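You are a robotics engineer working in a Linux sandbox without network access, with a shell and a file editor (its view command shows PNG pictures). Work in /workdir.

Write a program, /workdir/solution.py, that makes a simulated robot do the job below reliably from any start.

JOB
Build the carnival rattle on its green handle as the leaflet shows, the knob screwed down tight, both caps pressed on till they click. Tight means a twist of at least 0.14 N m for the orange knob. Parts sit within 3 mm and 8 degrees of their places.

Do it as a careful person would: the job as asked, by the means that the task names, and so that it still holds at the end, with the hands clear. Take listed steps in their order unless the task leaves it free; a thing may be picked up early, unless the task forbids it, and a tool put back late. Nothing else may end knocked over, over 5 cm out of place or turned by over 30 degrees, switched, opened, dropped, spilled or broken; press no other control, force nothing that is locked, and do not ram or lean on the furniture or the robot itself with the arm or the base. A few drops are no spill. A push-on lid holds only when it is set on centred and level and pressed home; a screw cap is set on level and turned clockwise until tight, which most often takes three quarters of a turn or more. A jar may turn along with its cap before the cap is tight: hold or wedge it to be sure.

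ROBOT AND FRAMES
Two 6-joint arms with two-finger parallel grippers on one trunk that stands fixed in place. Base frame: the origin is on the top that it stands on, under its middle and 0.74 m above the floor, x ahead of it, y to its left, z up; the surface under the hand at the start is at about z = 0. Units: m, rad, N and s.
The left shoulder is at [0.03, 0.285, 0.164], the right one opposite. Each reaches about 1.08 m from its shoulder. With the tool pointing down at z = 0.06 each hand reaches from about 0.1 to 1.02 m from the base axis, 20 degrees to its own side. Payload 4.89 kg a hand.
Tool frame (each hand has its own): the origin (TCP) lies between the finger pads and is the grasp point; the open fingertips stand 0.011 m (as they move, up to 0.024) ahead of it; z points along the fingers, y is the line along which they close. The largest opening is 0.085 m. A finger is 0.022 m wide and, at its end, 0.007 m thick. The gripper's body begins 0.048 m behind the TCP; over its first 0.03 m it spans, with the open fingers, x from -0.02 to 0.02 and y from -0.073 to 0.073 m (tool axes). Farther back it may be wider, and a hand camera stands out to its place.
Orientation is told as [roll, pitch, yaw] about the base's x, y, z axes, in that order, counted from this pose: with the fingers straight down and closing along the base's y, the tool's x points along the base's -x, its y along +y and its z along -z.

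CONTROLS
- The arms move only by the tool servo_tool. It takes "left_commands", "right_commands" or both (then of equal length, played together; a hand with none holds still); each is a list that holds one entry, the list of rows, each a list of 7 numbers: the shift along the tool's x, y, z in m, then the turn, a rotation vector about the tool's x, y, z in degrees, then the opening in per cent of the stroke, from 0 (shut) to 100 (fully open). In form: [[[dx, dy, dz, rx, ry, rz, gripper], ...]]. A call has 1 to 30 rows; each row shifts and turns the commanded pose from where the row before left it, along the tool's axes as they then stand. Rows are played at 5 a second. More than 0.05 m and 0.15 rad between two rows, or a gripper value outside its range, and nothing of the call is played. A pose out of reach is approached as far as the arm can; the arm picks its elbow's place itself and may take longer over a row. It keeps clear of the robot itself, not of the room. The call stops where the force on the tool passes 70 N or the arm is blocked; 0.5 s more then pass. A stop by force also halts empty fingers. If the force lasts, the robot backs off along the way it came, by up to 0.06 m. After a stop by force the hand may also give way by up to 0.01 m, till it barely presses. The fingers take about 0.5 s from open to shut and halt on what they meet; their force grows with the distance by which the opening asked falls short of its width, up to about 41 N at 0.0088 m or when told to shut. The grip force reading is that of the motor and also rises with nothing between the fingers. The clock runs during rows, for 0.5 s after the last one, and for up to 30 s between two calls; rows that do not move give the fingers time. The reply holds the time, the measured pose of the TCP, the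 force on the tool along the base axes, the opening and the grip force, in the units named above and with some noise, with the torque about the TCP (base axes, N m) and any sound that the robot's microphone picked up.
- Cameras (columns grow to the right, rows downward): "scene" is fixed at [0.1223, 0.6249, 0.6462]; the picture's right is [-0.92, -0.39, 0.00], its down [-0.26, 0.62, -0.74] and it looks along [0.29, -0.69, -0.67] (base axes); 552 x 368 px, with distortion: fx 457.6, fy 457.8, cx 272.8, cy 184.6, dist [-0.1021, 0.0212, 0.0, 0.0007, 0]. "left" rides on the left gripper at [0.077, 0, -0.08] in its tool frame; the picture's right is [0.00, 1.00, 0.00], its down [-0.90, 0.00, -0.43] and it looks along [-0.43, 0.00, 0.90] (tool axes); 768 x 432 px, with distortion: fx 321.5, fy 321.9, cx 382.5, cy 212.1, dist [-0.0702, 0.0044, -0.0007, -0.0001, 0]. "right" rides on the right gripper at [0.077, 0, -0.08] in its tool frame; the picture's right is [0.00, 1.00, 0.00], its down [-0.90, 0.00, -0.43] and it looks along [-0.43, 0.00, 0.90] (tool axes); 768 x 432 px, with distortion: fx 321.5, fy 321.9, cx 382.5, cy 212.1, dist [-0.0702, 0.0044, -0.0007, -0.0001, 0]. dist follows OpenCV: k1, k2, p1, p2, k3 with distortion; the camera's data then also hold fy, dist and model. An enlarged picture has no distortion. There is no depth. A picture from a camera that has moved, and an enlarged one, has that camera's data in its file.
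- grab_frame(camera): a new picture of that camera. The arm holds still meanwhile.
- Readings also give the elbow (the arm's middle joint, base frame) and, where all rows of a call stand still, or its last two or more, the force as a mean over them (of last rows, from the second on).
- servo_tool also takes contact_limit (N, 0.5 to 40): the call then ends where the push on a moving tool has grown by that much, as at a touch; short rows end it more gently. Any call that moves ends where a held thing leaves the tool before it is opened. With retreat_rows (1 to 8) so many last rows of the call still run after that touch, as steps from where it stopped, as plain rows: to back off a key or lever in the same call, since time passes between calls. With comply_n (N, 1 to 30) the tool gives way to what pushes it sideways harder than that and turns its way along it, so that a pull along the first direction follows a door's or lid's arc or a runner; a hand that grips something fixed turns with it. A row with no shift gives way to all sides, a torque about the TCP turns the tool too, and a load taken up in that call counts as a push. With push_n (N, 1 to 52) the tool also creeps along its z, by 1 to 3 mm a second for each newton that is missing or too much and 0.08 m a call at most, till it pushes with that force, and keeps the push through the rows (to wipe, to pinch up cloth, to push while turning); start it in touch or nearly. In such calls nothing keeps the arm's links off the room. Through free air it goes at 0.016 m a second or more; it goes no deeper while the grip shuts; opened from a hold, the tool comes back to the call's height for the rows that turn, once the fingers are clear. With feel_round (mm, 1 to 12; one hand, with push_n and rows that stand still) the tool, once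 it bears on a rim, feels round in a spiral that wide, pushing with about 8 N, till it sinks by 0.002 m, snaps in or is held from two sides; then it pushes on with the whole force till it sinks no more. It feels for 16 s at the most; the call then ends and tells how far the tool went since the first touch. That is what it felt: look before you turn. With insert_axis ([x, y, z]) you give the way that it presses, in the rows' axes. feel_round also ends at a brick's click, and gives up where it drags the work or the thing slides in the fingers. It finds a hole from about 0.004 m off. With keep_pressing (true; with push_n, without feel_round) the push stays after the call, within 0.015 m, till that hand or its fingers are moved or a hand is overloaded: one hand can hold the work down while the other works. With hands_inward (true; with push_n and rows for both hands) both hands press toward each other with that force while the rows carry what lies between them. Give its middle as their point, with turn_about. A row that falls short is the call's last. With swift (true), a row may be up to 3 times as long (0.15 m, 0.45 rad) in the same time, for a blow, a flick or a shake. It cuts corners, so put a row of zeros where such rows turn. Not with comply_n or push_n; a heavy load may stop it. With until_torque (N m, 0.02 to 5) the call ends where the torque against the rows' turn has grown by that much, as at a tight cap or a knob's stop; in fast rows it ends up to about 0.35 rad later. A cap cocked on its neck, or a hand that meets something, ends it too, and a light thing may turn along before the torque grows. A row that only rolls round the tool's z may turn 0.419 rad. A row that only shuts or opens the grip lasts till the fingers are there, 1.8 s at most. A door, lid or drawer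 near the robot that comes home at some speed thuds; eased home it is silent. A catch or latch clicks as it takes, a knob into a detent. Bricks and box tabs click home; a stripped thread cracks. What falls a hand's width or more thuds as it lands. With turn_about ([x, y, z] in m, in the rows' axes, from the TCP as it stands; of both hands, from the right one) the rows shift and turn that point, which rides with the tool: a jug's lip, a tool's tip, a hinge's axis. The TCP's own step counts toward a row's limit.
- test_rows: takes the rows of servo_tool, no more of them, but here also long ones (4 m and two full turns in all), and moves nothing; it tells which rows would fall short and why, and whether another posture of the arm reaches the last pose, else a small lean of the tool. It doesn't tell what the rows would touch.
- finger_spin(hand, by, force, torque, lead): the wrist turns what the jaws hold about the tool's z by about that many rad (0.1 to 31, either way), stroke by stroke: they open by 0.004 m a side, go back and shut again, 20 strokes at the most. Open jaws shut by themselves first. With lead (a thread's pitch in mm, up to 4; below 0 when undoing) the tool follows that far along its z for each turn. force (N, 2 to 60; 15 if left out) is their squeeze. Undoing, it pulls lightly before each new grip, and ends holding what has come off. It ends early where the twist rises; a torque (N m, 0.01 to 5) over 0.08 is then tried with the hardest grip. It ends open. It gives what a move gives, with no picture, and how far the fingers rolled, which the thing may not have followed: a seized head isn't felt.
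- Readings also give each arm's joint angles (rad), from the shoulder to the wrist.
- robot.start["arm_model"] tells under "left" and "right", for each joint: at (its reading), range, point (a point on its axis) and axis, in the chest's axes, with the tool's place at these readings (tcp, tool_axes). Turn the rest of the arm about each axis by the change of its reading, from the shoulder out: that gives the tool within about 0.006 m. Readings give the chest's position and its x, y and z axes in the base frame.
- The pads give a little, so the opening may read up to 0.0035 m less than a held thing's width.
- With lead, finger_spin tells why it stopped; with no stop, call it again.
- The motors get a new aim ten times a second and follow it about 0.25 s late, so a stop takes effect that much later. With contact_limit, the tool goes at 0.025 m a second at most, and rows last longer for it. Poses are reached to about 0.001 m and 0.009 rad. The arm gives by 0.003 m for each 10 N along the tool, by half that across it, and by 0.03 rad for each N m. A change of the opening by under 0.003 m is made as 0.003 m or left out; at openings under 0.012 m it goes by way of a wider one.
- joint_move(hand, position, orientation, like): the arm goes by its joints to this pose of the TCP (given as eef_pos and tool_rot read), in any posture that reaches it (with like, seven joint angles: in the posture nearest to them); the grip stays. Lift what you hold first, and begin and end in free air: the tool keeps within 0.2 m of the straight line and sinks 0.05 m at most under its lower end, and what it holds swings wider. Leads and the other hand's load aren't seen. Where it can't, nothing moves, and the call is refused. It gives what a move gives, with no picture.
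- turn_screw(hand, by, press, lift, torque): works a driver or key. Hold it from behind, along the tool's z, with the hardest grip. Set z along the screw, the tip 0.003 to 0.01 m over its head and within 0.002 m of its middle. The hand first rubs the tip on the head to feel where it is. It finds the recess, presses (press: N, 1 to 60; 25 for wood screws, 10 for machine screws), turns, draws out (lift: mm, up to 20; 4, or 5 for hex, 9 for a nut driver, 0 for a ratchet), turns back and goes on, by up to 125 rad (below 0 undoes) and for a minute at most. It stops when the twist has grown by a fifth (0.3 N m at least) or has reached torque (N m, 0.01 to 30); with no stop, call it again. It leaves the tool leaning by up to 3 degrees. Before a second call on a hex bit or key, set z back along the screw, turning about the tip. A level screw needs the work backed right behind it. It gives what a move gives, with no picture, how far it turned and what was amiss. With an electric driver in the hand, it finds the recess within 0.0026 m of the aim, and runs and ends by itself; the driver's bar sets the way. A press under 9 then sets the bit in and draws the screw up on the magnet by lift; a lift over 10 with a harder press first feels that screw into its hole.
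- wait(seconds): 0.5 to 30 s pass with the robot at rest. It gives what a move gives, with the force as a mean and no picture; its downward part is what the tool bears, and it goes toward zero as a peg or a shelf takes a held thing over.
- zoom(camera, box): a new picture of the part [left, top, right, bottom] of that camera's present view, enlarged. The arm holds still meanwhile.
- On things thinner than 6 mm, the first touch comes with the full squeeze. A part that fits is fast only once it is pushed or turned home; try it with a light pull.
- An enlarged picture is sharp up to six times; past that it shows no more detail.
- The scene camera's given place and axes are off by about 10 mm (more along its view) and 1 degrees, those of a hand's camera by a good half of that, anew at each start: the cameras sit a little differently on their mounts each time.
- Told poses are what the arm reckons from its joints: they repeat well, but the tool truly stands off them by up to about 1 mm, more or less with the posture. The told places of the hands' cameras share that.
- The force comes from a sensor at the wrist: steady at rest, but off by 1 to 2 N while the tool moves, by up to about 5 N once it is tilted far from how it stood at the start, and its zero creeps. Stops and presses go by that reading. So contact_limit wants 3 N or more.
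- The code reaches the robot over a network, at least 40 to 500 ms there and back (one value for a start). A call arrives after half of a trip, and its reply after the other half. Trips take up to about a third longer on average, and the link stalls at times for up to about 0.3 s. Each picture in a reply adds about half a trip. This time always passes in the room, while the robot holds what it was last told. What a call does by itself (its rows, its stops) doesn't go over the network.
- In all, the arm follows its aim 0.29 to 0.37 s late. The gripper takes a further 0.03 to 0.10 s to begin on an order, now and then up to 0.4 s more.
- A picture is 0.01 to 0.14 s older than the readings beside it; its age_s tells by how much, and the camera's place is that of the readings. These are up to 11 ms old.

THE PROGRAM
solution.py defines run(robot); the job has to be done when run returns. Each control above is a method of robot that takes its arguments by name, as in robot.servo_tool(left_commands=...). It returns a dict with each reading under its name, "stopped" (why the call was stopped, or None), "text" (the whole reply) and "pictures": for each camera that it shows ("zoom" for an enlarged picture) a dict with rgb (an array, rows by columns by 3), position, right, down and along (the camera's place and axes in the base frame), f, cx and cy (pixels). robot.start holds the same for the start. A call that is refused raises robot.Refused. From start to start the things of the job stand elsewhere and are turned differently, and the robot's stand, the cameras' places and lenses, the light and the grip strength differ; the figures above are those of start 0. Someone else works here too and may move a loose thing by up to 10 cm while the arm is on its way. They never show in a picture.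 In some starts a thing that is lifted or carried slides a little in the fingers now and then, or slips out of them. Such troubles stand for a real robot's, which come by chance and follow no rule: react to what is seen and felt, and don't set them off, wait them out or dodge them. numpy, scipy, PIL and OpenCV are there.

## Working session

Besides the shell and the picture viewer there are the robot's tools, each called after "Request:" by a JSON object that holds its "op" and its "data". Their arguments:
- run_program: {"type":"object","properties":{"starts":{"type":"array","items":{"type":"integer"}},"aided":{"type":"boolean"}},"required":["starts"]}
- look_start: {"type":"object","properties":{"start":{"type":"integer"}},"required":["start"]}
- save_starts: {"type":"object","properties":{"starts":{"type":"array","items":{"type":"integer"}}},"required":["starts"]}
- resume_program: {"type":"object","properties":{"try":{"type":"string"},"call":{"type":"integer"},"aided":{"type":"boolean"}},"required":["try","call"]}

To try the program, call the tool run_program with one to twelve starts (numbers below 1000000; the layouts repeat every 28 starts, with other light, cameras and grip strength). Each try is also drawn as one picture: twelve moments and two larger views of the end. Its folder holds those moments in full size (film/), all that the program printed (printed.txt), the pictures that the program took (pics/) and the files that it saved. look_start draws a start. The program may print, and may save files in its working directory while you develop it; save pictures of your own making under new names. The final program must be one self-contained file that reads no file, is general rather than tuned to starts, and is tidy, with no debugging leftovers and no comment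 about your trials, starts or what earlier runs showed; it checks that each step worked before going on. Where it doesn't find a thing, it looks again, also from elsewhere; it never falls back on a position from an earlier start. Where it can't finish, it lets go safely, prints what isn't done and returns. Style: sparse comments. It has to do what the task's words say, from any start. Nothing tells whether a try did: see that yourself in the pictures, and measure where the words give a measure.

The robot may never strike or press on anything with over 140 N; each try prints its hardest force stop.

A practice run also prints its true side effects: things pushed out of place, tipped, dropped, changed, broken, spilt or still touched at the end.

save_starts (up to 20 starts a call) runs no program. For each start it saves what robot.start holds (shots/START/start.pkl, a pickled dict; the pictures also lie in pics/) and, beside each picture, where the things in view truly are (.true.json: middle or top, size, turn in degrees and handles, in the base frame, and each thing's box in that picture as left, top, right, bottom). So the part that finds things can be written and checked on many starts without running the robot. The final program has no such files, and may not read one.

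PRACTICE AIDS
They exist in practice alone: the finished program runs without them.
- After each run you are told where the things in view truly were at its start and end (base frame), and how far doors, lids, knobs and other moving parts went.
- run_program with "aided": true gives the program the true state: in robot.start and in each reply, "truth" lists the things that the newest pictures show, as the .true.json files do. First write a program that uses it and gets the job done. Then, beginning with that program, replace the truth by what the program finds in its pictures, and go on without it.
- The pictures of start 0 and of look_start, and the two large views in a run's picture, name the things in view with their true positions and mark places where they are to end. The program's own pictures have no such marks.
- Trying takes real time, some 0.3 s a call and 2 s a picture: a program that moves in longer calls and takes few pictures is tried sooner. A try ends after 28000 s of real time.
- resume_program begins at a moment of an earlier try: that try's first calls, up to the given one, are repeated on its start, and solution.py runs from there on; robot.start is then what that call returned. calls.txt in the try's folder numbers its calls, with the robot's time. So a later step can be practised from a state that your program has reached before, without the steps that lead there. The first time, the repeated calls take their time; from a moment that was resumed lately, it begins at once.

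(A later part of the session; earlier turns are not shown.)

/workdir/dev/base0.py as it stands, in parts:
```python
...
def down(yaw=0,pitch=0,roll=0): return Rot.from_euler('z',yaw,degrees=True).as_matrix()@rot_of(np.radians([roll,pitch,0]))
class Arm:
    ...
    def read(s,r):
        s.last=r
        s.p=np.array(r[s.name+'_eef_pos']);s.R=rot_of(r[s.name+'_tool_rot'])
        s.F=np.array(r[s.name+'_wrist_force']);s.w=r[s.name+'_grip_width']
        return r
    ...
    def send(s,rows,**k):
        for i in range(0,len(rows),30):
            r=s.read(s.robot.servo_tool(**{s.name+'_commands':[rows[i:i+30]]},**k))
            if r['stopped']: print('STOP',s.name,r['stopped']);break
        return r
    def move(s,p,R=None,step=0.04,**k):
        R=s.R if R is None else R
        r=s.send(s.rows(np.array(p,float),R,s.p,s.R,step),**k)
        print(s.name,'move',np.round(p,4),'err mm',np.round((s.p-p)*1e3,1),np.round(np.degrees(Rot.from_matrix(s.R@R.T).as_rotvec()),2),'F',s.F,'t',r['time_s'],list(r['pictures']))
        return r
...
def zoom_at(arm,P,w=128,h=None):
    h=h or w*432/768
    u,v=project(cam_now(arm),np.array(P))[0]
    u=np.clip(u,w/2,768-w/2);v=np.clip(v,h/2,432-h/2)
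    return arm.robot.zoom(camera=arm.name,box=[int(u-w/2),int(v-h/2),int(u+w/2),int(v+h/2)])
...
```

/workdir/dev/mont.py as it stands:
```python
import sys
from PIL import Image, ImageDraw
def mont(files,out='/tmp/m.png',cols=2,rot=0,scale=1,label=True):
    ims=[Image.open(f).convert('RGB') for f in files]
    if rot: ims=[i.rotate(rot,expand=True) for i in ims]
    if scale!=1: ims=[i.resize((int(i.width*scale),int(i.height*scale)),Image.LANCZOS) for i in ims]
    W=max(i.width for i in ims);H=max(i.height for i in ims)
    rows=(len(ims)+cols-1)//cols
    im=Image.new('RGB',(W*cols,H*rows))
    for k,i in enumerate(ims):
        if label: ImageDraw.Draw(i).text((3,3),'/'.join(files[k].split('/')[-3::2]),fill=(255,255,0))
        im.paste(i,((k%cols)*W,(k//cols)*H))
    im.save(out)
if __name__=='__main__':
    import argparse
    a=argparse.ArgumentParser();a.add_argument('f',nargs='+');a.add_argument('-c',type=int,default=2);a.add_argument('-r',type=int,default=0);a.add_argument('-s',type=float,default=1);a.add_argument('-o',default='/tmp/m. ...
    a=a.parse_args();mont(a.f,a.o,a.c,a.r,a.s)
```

View /tmp/m.png

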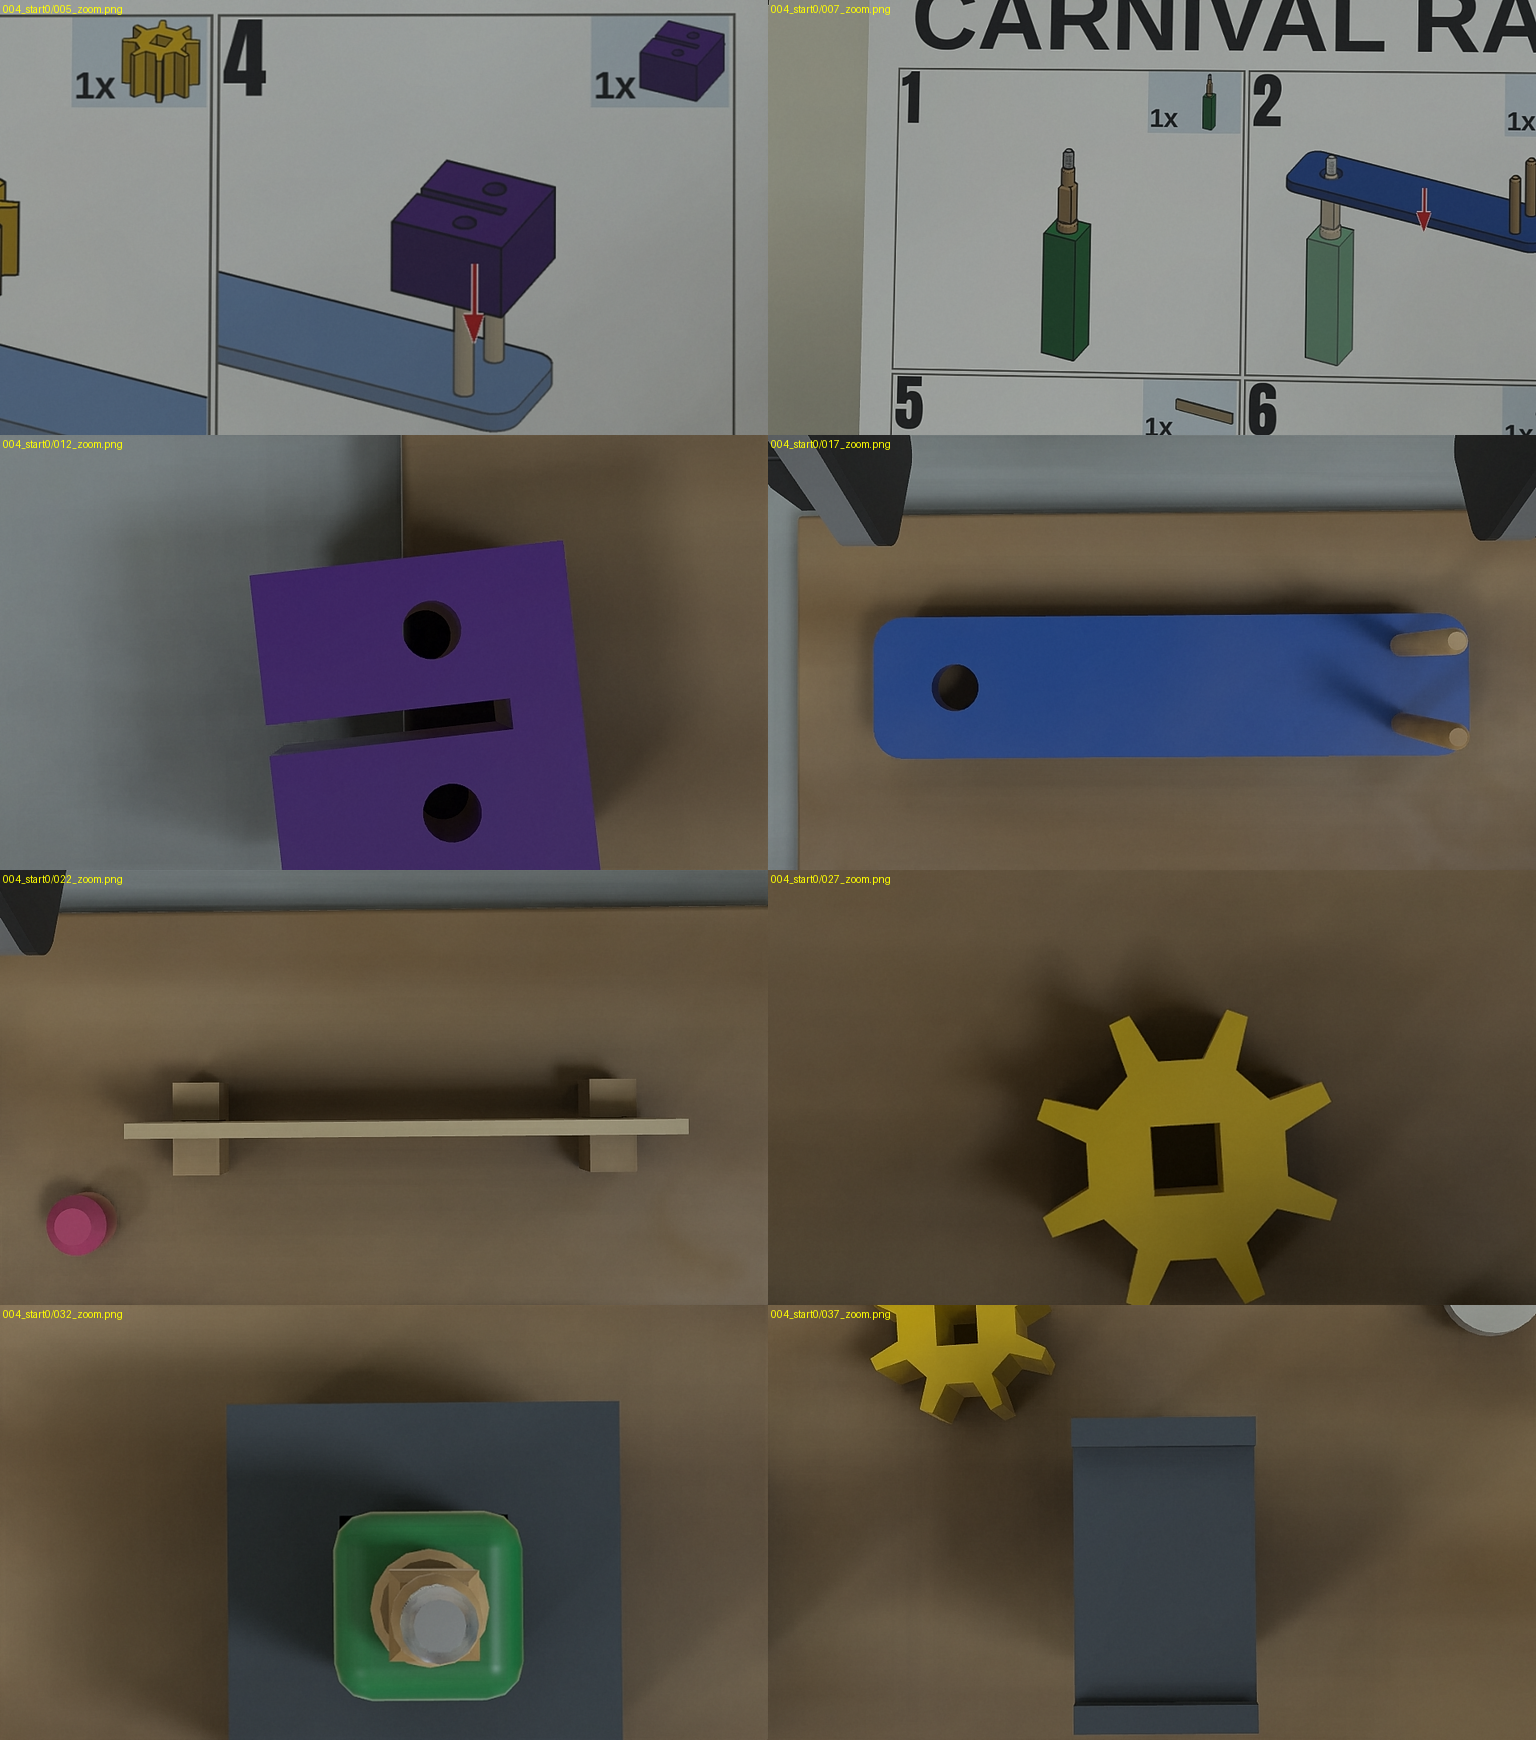

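View /tmp/m2.png

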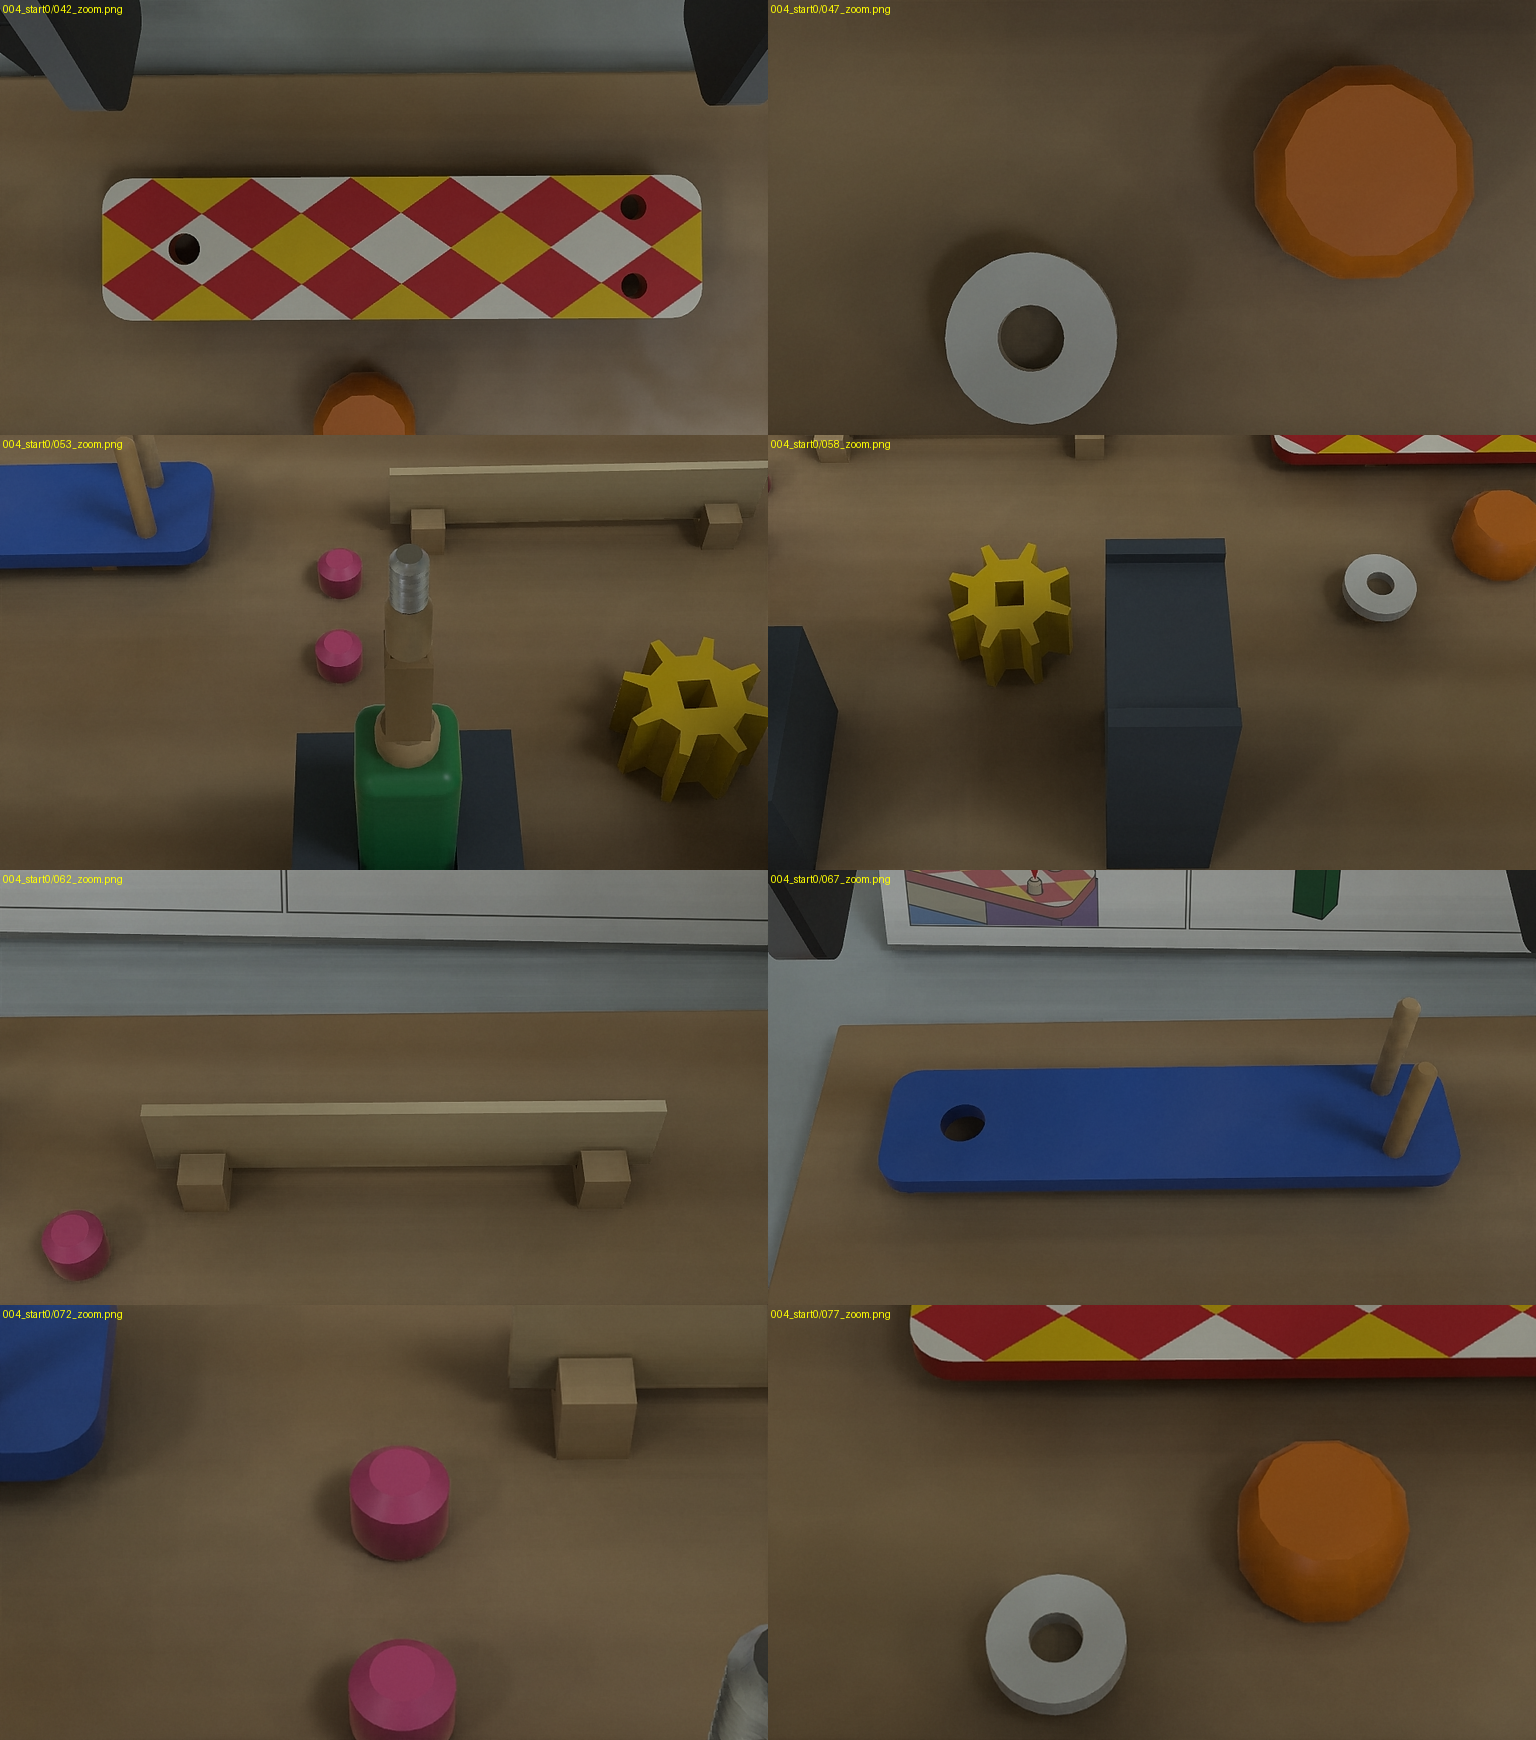

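```bash
cd /workdir; cat dev/base0.py - > solution.py <<'E'
def run(robot):
    L=Arm(robot,'left');Rr=Arm(robot,'right')
    Rr.move([0.30,-0.17,0.33],down(0))
    L.move([0.30,0.25,0.33],down())
    # look sideways at the right hand
    V=Rot.from_euler('x',-64.5,degrees=True).as_matrix()@down(-90)
    L.move([0.30,0.25,0.33],down(-90))
    L.move([0.30,0.20,0.40],V)
    P=[0.30,-0.17,0.39]
    for yaw,g in[(0,100),(90,100),(90,50),(90,20),(90,0),(0,0)]:
        Rr.grip=g;Rr.move([0.30,-0.17,0.33],down(yaw));Rr.send([[0,0,0,0,0,0,g]]);print(g,Rr.w)
        r=zoom_at(L,P,320)
    L.move([0.30,0.25,0.33],down(-90))
    Rr.move([0.30,-0.45,0.33],down(0))
    L.move([0.24,-0.07,0.2],down(-90))
    def show(tag):
        r=L.last
        print(tag,np.round((L.p-[0.24,-0.07,0.2])*1e3,1),r['left_tool_rot'],r['left_joint angles'],r['time_s'])
    for i in range(4): L.send([[0,0,0,0,0,0,100]]);show('zero')
    for i in range(8): L.send([[0.0002,0,0,0,0,0,100]]);show('x+.2')
    for i in range(8): L.send([[-0.0002,0,0,0,0,0,100]]);show('x-.2')
    for i in range(6): L.send([[0,0.0005,0,0,0,0,100]]);show('y+.5')
    for i in range(6): L.send([[0,-0.0005,0,0,0,0,100]]);show('y-.5')
    for i in range(6): L.move([0.24,-0.07,0.2],down(-90))
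    for i in range(6): L.send([[0,0,0.002,0,0,0,100]]);show('z+2')
    for i in range(3): L.read(robot.wait(seconds=0.5));show('wait')
    r=L.send([[0,0,0.005,0,0,0,100]]*2,contact_limit=5);show('cl');print(r['text'])
    print(robot.test_rows(left_commands=[[[0,0,0.05,0,0,0,100],[0,0.3,0,0,0,0,100]]]))
    print(robot.test_rows(left_commands=[[[0,0,0.05,0,0,0,100],[0,-0.3,0,0,0,0,100]]]))
E
```

```text
(no output)
```

Request:
{"op": "run_program", "data": {"starts": [0]}}

```text
start 0: the program ran to its end; ended at 92 s after 75 calls; force stops 0; side effects: none; picture: runs/005_start0/film.png
truly, at the start (base frame, m): blue side plate middle [0.368, 0.122, 0.04], turned -90.0 degrees; yellow cog middle [0.288, -0.091, 0.023], turned -177.0 degrees; purple slotted block middle [0.269, 0.228, 0.023], turned -84.0 degrees; thin wooden tongue middle [0.368, -0.07, 0.026], turned -90.0 degrees; red checked side plate middle [0.368, -0.258, 0.022], turned -90.0 degrees; white washer middle [0.298, -0.205, 0.021], turned -90.0 degrees; orange knob middle [0.319, -0.248, 0.02], turned 16.0 degrees; pink cap middle [0.347, 0.002, 0.017], turned 171.0 degrees; pink cap middle [0.316, 0.002, 0.017], turned 161.0 degrees; rattle leaflet middle [0.549, 0.009, 0.133], turned -92.0 degrees; rattle handle middle [0.238, -0.015, 0.082], turned -90.0 degrees
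truly, at the end (base frame, m): blue side plate middle [0.368, 0.122, 0.04], turned -90.0 degrees; yellow cog middle [0.288, -0.091, 0.023], turned -177.0 degrees; purple slotted block middle [0.269, 0.228, 0.023], turned -84.0 degrees; thin wooden tongue middle [0.368, -0.07, 0.026], turned -90.0 degrees; red checked side plate middle [0.368, -0.258, 0.022], turned -90.0 degrees; white washer middle [0.298, -0.205, 0.021], turned -90.0 degrees; orange knob middle [0.319, -0.248, 0.02], turned 16.0 degrees; pink cap middle [0.347, 0.002, 0.017], turned 171.0 degrees; pink cap middle [0.316, 0.002, 0.017], turned 161.0 degrees; rattle handle middle [0.238, -0.015, 0.082], turned -90.0 degrees; rattle work board middle [0.293, -0.07, 0.05], turned -90.0 degrees; rattle leaflet middle [0.549, 0.009, 0.133], turned -92.0 degrees; folded teal t-shirt middle [0.263, -0.605, 0.031], turned -89.0 degrees; folded teal t-shirt middle [0.273, -0.601, 0.01], turned -91.0 degrees; teal painting t-shirt middle [0.52, -0.564, 0.036], its own corners (two of the hem, then the upper outer ends) [[0.599, -0.56, 0.005], [0.527, -0.568, 0.005], [0.471, -0.466, 0.005], [0.575, -0.641, 0.005]], the middle of its top edge [0.436, -0.541, 0.009], 20% lying open; shirt basket middle [0.523, -0.555, 0.045], turned 90.0 degrees
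0.24 -0.07  0.2 ] err mm [-0.5 -0.7  0.3] [ 0.11 -0.11  0.16] F [ 0.5 -0.6  0.2] t 80.3 []
z+2 [-0.2 -0.8 -1.5] [0.002, 0.002, -1.568] [0.962, 0.098, 0.0, 1.855, 1.953, 1.573, -0.606] 81.5
z+2 [-0.2 -0.8 -3.6] [0.002, 0.002, -1.568] [0.962, 0.099, 0.0, 1.859, 1.958, 1.573, -0.606] 82.5
z+2 [-0.3 -0.7 -5.6] [0.002, 0.002, -1.568] [0.962, 0.101, 0.0, 1.862, 1.963, 1.573, -0.606] 83.7
z+2 [-0.4 -0.7 -7.7] [0.002, 0.002, -1.568] [0.962, 0.105, 0.0, 1.866, 1.969, 1.573, -0.606] 84.8
z+2 [-0.4 -0.9 -9.8] [0.002, 0.002, -1.568] [0.962, 0.106, 0.0, 1.869, 1.974, 1.573, -0.606] 85.8
z+2 [ -0.3  -0.8 -11.9] [0.002, 0.002, -1.568] [0.962, 0.108, 0.0, 1.873, 1.981, 1.573, -0.606] 86.9
wait [ -0.3  -0.8 -11.9] [0.002, 0.002, -1.568] [0.962, 0.108, 0.0, 1.873, 1.981, 1.573, -0.606] 88.1
wait [ -0.2  -0.8 -11.9] [0.002, 0.002, -1.568] [0.962, 0.108, 0.0, 1.873, 1.981, 1.573, -0.606] 89.3
wait [ -0.3  -0.8 -11.9] [0.002, 0.002, -1.568] [0.962, 0.108, 0.0, 1.873, 1.981, 1.573, -0.606] 90.6
cl [ -0.3  -0.9 -21.5] [0.002, 0.002, -1.568] [0.962, 0.119, 0.0, 1.888, 2.005, 1.573, -0.606] 91.8
time_s: 91.8
left_eef_pos: [0.2397, -0.0709, 0.1785]
left_tool_rot: [0.002, 0.002, -1.568]
left_wrist_force: [0.6, -0.2, 0.5]
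left_wrist_torque: [0.02, 0.05, -0.01]
left_grip_width: 0.0852
left_gripper_force: 0.1
left_joint angles: [0.962, 0.119, 0.0, 1.888, 2.005, 1.573, -0.606]
left_elbow: [0.0831, 0.375, 0.5862]
right_eef_pos: [0.3006, -0.4501, 0.3299]
right_tool_rot: [0.0, 0.002, -0.002]
right_wrist_force: [-0.2, 0.9, 0.8]
right_wrist_torque: [-0.14, -0.03, 0.0]
right_grip_width: 0.0
right_gripper_force: 32.4
right_joint angles: [-0.71, -0.719, 0.0, 2.063, 1.342, 1.571, -0.709]
right_elbow: [-0.148, -0.2321, 0.4839]
left joints allow a turn about the tool's z of: [2.443, -3.665]
chest position: [-0.0, -0.0001, 0.1641]
chest axes: [[1.0, 0.0, 0.0], [0.0, 1.0, 0.0], [0.0, 0.0, 1.0]]
{'stopped': None, 'text': 'every row is in reach', 'every row is in reach': '', 'pictures': {}}
{'stopped': None, 'text': 'left hand would fall short: row 2 (row 2: the arm would meet the other arm; short by 0.126 m and 0.0 rad; no clear posture reaches the last pose from here; it does with the tool turned by [-0.367, -0.367, 0.0] rad about the base axes)', 'left hand would fall short': 'row 2 (row 2: the arm would meet the other arm; short by 0.126 m and 0.0 rad; no clear posture reaches the last pose from here; it does with the tool turned by [-0.367, -0.367, 0.0] rad about the base axes)', 'pictures': {}}
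```

```bash
cd /workdir; P=runs/005_start0/pics; Z=($P/*zoom.png); python3 dev/mont.py ${Z[@]:0:6} -r 180;  head -66 runs/005_start0/printed.txt | cut -c1-130
```

```text
right move [ 0.3  -0.17  0.33] err mm [-0.6 -0.3 -0.2] [-0.11 -0.11 -0.  ] F [0.2 0.4 0.4] t 2.0 []
left move [0.3  0.25 0.33] err mm [ 0.6 -0.2 -0.1] [-0.11 -0.23 -0.  ] F [-0.1  0.  -0.7] t 4.3 []
left move [0.3  0.25 0.33] err mm [ 0.7 -0.3  0.3] [0.23 0.4  0.1 ] F [ 0.2  0.1 -0.1] t 7.8 []
left move [0.3 0.2 0.4] err mm [0.  0.8 0.1] [ 0.27 -0.22  0.17] F [ 0.2  0.5 -0.8] t 10.5 []
right move [ 0.3  -0.17  0.33] err mm [ 0.9  0.2 -0.2] [-0.11  0.11  0.  ] F [0.3 0.3 0.9] t 11.6 []
100 0.0852
right move [ 0.3  -0.17  0.33] err mm [-1.  -0.4 -0.3] [-0.    0.06  0.07] F [0.5 0.8 1. ] t 16.5 []
100 0.0852
right move [ 0.3  -0.17  0.33] err mm [0.9 0.5 0.4] [-0.    0.06  0.01] F [-0.1  1.5  0.9] t 19.7 []
50 0.0429
right move [ 0.3  -0.17  0.33] err mm [-0.3  0.1  0.3] [-0.    0.06  0.01] F [0.1 1.  0.7] t 22.2 []
20 0.0168
right move [ 0.3  -0.17  0.33] err mm [-0.4  0.1  0.3] [ 0.17 -0.34  0.01] F [-0.1  0.6  1.4] t 24.7 []
0 0.0
right move [ 0.3  -0.17  0.33] err mm [-0.2 -0.2 -0.4] [0.   0.29 0.  ] F [0.1 0.9 0.9] t 29.7 []
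0 0.0
left move [0.3  0.25 0.33] err mm [-0.6 -0.7  0.2] [-0.29  0.29 -0.3 ] F [ 0.1 -0.4  0.6] t 33.8 []
right move [ 0.3  -0.45  0.33] err mm [ 0.6  0.2 -0.1] [0.17 0.   0.  ] F [-0.3  0.4  1.4] t 36.0 []
left move [ 0.24 -0.07  0.2 ] err mm [ 0.4  0.7 -0.7] [ 0.29 -0.11  0.22] F [ 0.4 -0.2 -0.1] t 38.8 []
zero [ 0.8 -0.1 -0.4] [0.002, 0.002, -1.568] [0.96, 0.096, 0.0, 1.854, 1.95, 1.573, -0.607] 39.9
zero [ 0.8 -0.1 -0.4] [0.002, 0.002, -1.568] [0.96, 0.096, 0.0, 1.854, 1.95, 1.573, -0.607] 40.9
zero [ 0.8 -0.1 -0.4] [0.002, 0.002, -1.568] [0.96, 0.096, 0.0, 1.854, 1.95, 1.573, -0.607] 42.0
zero [ 0.8 -0.1 -0.4] [0.002, 0.002, -1.568] [0.96, 0.096, 0.0, 1.854, 1.95, 1.573, -0.607] 43.1
x+.2 [ 0.8 -0.1 -0.4] [0.002, 0.002, -1.568] [0.96, 0.096, 0.0, 1.854, 1.95, 1.573, -0.607] 44.2
x+.2 [ 0.8 -0.1 -0.4] [0.002, 0.002, -1.568] [0.96, 0.096, 0.0, 1.854, 1.95, 1.573, -0.607] 45.3
x+.2 [ 0.8 -0.1 -0.4] [0.002, 0.002, -1.568] [0.96, 0.096, 0.0, 1.854, 1.95, 1.573, -0.607] 46.4
x+.2 [ 0.2  0.9 -0.5] [0.002, 0.002, -1.568] [0.958, 0.094, 0.0, 1.857, 1.951, 1.573, -0.609] 47.5
x+.2 [ 0.2  1.  -0.5] [0.002, 0.002, -1.568] [0.958, 0.094, 0.0, 1.857, 1.951, 1.573, -0.609] 48.6
x+.2 [ 0.2  1.  -0.5] [0.002, 0.002, -1.568] [0.958, 0.094, 0.0, 1.857, 1.951, 1.573, -0.609] 49.7
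x+.2 [ 0.2  1.  -0.5] [0.002, 0.002, -1.568] [0.958, 0.094, 0.0, 1.857, 1.951, 1.573, -0.609] 50.8
x+.2 [ 0.2  1.  -0.5] [0.002, 0.002, -1.568] [0.958, 0.094, 0.0, 1.857, 1.951, 1.573, -0.609] 51.9
x-.2 [ 0.2  1.  -0.5] [0.002, 0.002, -1.568] [0.958, 0.094, 0.0, 1.857, 1.951, 1.573, -0.609] 53.0
x-.2 [ 0.2  1.  -0.5] [0.002, 0.002, -1.568] [0.958, 0.094, 0.0, 1.857, 1.951, 1.573, -0.609] 54.1
x-.2 [ 0.2  1.  -0.5] [0.002, 0.002, -1.568] [0.958, 0.094, 0.0, 1.857, 1.951, 1.573, -0.609] 55.2
x-.2 [ 0.2  1.  -0.5] [0.002, 0.002, -1.568] [0.958, 0.094, 0.0, 1.857, 1.951, 1.573, -0.609] 56.3
x-.2 [ 0.2  1.  -0.5] [0.002, 0.002, -1.568] [0.958, 0.094, 0.0, 1.857, 1.951, 1.573, -0.609] 57.4
x-.2 [ 0.8  0.1 -0.6] [0.002, 0.002, -1.568] [0.96, 0.096, 0.0, 1.854, 1.95, 1.573, -0.607] 58.5
x-.2 [ 0.9  0.  -0.6] [0.002, 0.002, -1.568] [0.96, 0.096, 0.0, 1.854, 1.951, 1.573, -0.607] 59.5
x-.2 [ 0.9  0.1 -0.6] [0.002, 0.002, -1.568] [0.96, 0.096, 0.0, 1.854, 1.951, 1.573, -0.607] 60.7
y+.5 [ 0.9  0.1 -0.6] [0.002, 0.002, -1.568] [0.96, 0.096, 0.0, 1.854, 1.951, 1.573, -0.607] 61.8
y+.5 [ 1.7  0.4 -0.6] [0.002, 0.002, -1.568] [0.956, 0.096, 0.0, 1.854, 1.951, 1.573, -0.611] 62.8
y+.5 [ 1.6 -0.6 -0.7] [0.002, 0.002, -1.568] [0.958, 0.099, 0.0, 1.852, 1.95, 1.573, -0.609] 63.9
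y+.5 [ 2.9 -0.3 -0.8] [0.002, 0.002, -1.568] [0.956, 0.099, 0.0, 1.852, 1.951, 1.573, -0.611] 65.0
y+.5 [ 3.  -0.3 -0.8] [0.002, 0.002, -1.568] [0.956, 0.099, 0.0, 1.852, 1.951, 1.573, -0.611] 66.1
y+.5 [ 3.7  0.3 -0.7] [0.002, 0.002, -1.568] [0.955, 0.099, 0.0, 1.852, 1.951, 1.573, -0.613] 67.2
y-.5 [ 2.8  0.  -0.7] [0.002, 0.002, -1.568] [0.956, 0.099, 0.0, 1.852, 1.951, 1.573, -0.611] 68.3
y-.5 [ 2.8  0.  -0.7] [0.002, 0.002, -1.568] [0.956, 0.099, 0.0, 1.852, 1.951, 1.573, -0.611] 69.4
y-.5 [ 2.8  0.  -0.7] [0.002, 0.002, -1.568] [0.956, 0.099, 0.0, 1.852, 1.951, 1.573, -0.611] 70.5
y-.5 [ 2.3 -0.3 -0.1] [0.002, 0.002, -1.568] [0.956, 0.098, 0.0, 1.852, 1.95, 1.573, -0.611] 71.6
y-.5 [ 0.9  0.2 -0.2] [0.002, 0.002, -1.568] [0.958, 0.096, 0.0, 1.854, 1.95, 1.573, -0.609] 72.7
y-.5 [ 0.9  0.2 -0.2] [0.002, 0.002, -1.568] [0.958, 0.096, 0.0, 1.854, 1.95, 1.573, -0.609] 73.8
left move [ 0.24 -0.07  0.2 ] err mm [ 0.  -0.1 -0.2] [ 0.11 -0.11 -0.3 ] F [ 0.3 -0.1  0. ] t 74.9 []
left move [ 0.24 -0.07  0.2 ] err mm [ 0.  -0.1 -0.2] [-0.12  0.4   0.22] F [-0.1  0.1 -0.1] t 76.0 []
left move [ 0.24 -0.07  0.2 ] err mm [-0.1 -0.3  0.6] [-0.4  -0.29  0.22] F [ 0.5 -0.5  0.4] t 77.1 []
left move [ 0.24 -0.07  0.2 ] err mm [-0.4 -0.3 -0.2] [ 0.11 -0.11 -0.3 ] F [0.9 0.1 0.2] t 78.2 []
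left move [ 0.24 -0.07  0.2 ] err mm [ 0.5  0.9 -0.3] [ 0.11 -0.11 -0.3 ] F [ 0.5 -0.1  0.2] t 79.3 []
left move [ 0.24 -0.07  0.2 ] err mm [-0.5 -0.7  0.3] [ 0.11 -0.11  0.16] F [ 0.5 -0.6  0.2] t 80.3 []
z+2 [-0.2 -0.8 -1.5] [0.002, 0.002, -1.568] [0.962, 0.098, 0.0, 1.855, 1.953, 1.573, -0.606] 81.5
z+2 [-0.2 -0.8 -3.6] [0.002, 0.002, -1.568] [0.962, 0.099, 0.0, 1.859, 1.958, 1.573, -0.606] 82.5
z+2 [-0.3 -0.7 -5.6] [0.002, 0.002, -1.568] [0.962, 0.101, 0.0, 1.862, 1.963, 1.573, -0.606] 83.7
z+2 [-0.4 -0.7 -7.7] [0.002, 0.002, -1.568] [0.962, 0.105, 0.0, 1.866, 1.969, 1.573, -0.606] 84.8
z+2 [-0.4 -0.9 -9.8] [0.002, 0.002, -1.568] [0.962, 0.106, 0.0, 1.869, 1.974, 1.573, -0.606] 85.8
z+2 [ -0.3  -0.8 -11.9] [0.002, 0.002, -1.568] [0.962, 0.108, 0.0, 1.873, 1.981, 1.573, -0.606] 86.9
wait [ -0.3  -0.8 -11.9] [0.002, 0.002, -1.568] [0.962, 0.108, 0.0, 1.873, 1.981, 1.573, -0.606] 88.1
wait [ -0.2  -0.8 -11.9] [0.002, 0.002, -1.568] [0.962, 0.108, 0.0, 1.873, 1.981, 1.573, -0.606] 89.3
wait [ -0.3  -0.8 -11.9] [0.002, 0.002, -1.568] [0.962, 0.108, 0.0, 1.873, 1.981, 1.573, -0.606] 90.6
```

View /tmp/m.png

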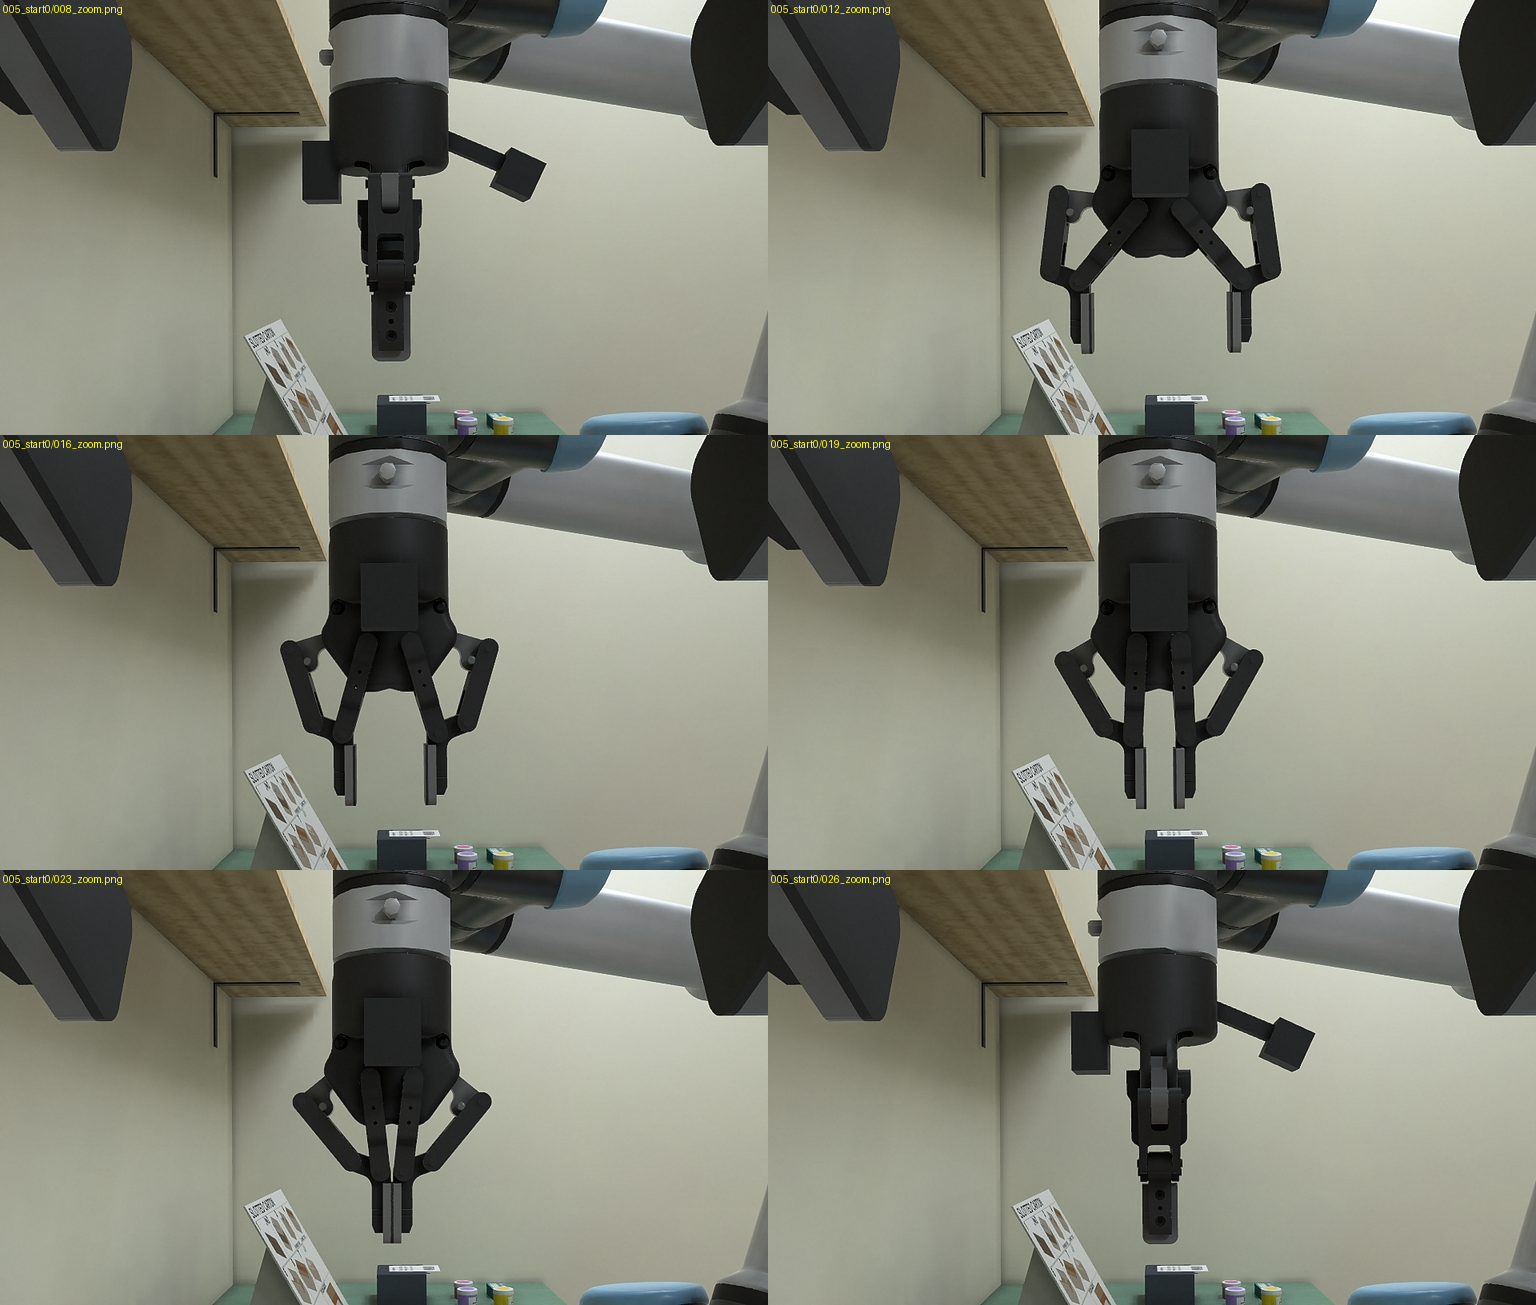

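```bash
cd /workdir; cat dev/base0.py - > solution.py <<'E'
def run(robot):
    L=Arm(robot,'left');Rr=Arm(robot,'right')
    Rr.move([0.36,-0.52,0.33],down(0))
    L.move([0.30,0.15,0.33],down(-90))
    L.move([0.26,0.0,0.22],down(-90))
    log=[]
    rng=np.random.default_rng(0)
    def do(tag,rows,**k):
        rows=[[float(x) for x in r]+[100] for r in rows]
        r=L.send(rows,**k);log.append((tag,rows,k,L.p.copy(),np.array(r['left_tool_rot']),r['time_s']))
    do('zero',[[0]*6]);do('zero',[[0]*6])
    for size in[1.2,2,3,5,10]:
        for i in range(5):
            d=rng.normal(size=3);d*=size*1e-3/np.linalg.norm(d)
            do(f's{size}',[[*d,0,0,0]]);do(f's{size}',[[*-d,0,0,0]])
    for size in[2,5]:
        for i in range(5):
            d=rng.normal(size=3);d*=size*1e-3/np.linalg.norm(d)
            do(f'sz{size}',[[*d,0,0,0],[0]*6,[0]*6]);do(f'sz{size}',[[*-d,0,0,0],[0]*6,[0]*6])
    for i in range(6):
        d=np.array([*rng.uniform(-.5e-3,.5e-3,2),0.002])
        do('lat',[[*d,0,0,0]]);do('lat',[[*-d,0,0,0]])
    for i in range(5):
        do('slow',[[0,0,0.001,0,0,0]]*6);do('slow',[[0,0,-0.001,0,0,0]]*6)
    for i in range(4):
        do('cl',[[0,0,0.003,0,0,0]]*2,contact_limit=6);do('cl',[[0,0,-0.003,0,0,0]]*2,contact_limit=6)
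    for size in[0.3,0.7,1.5,3]:
        for i in range(4):
            d=rng.normal(size=3);d*=size/np.linalg.norm(d)
            do(f'r{size}',[[0,0,0,*d]]);do(f'r{size}',[[0,0,0,*-d]])
    pickle.dump(log,open('log.pkl','wb'))
E
```

```text
(no output)
```

Request:
{"op": "run_program", "data": {"starts": [0], "aided": true}}

```text
start 0: the program ran to its end; ended at 174 s after 137 calls; force stops 0; side effects: none; picture: runs/006_start0/film.png
truly, at the start (base frame, m): blue side plate middle [0.368, 0.122, 0.04], turned -90.0 degrees; yellow cog middle [0.288, -0.091, 0.023], turned -177.0 degrees; purple slotted block middle [0.269, 0.228, 0.023], turned -84.0 degrees; thin wooden tongue middle [0.368, -0.07, 0.026], turned -90.0 degrees; red checked side plate middle [0.368, -0.258, 0.022], turned -90.0 degrees; white washer middle [0.298, -0.205, 0.021], turned -90.0 degrees; orange knob middle [0.319, -0.248, 0.02], turned 16.0 degrees; pink cap middle [0.347, 0.002, 0.017], turned 171.0 degrees; pink cap middle [0.316, 0.002, 0.017], turned 161.0 degrees; rattle leaflet middle [0.549, 0.009, 0.133], turned -92.0 degrees; rattle handle middle [0.238, -0.015, 0.082], turned -90.0 degrees
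truly, at the end (base frame, m): blue side plate middle [0.368, 0.122, 0.04], turned -90.0 degrees; yellow cog middle [0.288, -0.091, 0.023], turned -177.0 degrees; purple slotted block middle [0.269, 0.228, 0.023], turned -84.0 degrees; thin wooden tongue middle [0.368, -0.07, 0.026], turned -90.0 degrees; red checked side plate middle [0.368, -0.258, 0.022], turned -90.0 degrees; white washer middle [0.298, -0.205, 0.021], turned -90.0 degrees; orange knob middle [0.319, -0.248, 0.02], turned 16.0 degrees; pink cap middle [0.347, 0.002, 0.017], turned 171.0 degrees; pink cap middle [0.316, 0.002, 0.017], turned 161.0 degrees; rattle handle middle [0.238, -0.015, 0.082], turned -90.0 degrees; rattle work board middle [0.293, -0.07, 0.05], turned -90.0 degrees; rattle leaflet middle [0.549, 0.009, 0.133], turned -92.0 degrees; folded teal t-shirt middle [0.263, -0.605, 0.031], turned -89.0 degrees; teal painting t-shirt middle [0.52, -0.564, 0.036], its own corners (two of the hem, then the upper outer ends) [[0.599, -0.56, 0.005], [0.527, -0.568, 0.005], [0.471, -0.466, 0.005], [0.575, -0.641, 0.005]], the middle of its top edge [0.436, -0.541, 0.009], 20% lying open; folded teal t-shirt middle [0.273, -0.601, 0.01], turned -91.0 degrees; shirt basket middle [0.523, -0.555, 0.045], turned 90.0 degrees
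right move [ 0.36 -0.52  0.33] err mm [-0.1  0.2  0.3] [0.23 0.   0.11] F [1.  0.5 0.8] t 2.6 []
left move [0.3  0.15 0.33] err mm [ 0.1 -0.7 -0.2] [ 0.   -0.29  0.1 ] F [0.4 0.  0.1] t 6.1 []
left move [0.26 0.   0.22] err mm [-1.3  0.4  0.2] [-0.    0.17  0.1 ] F [-0.1  0.5 -0.1] t 8.0 []
```

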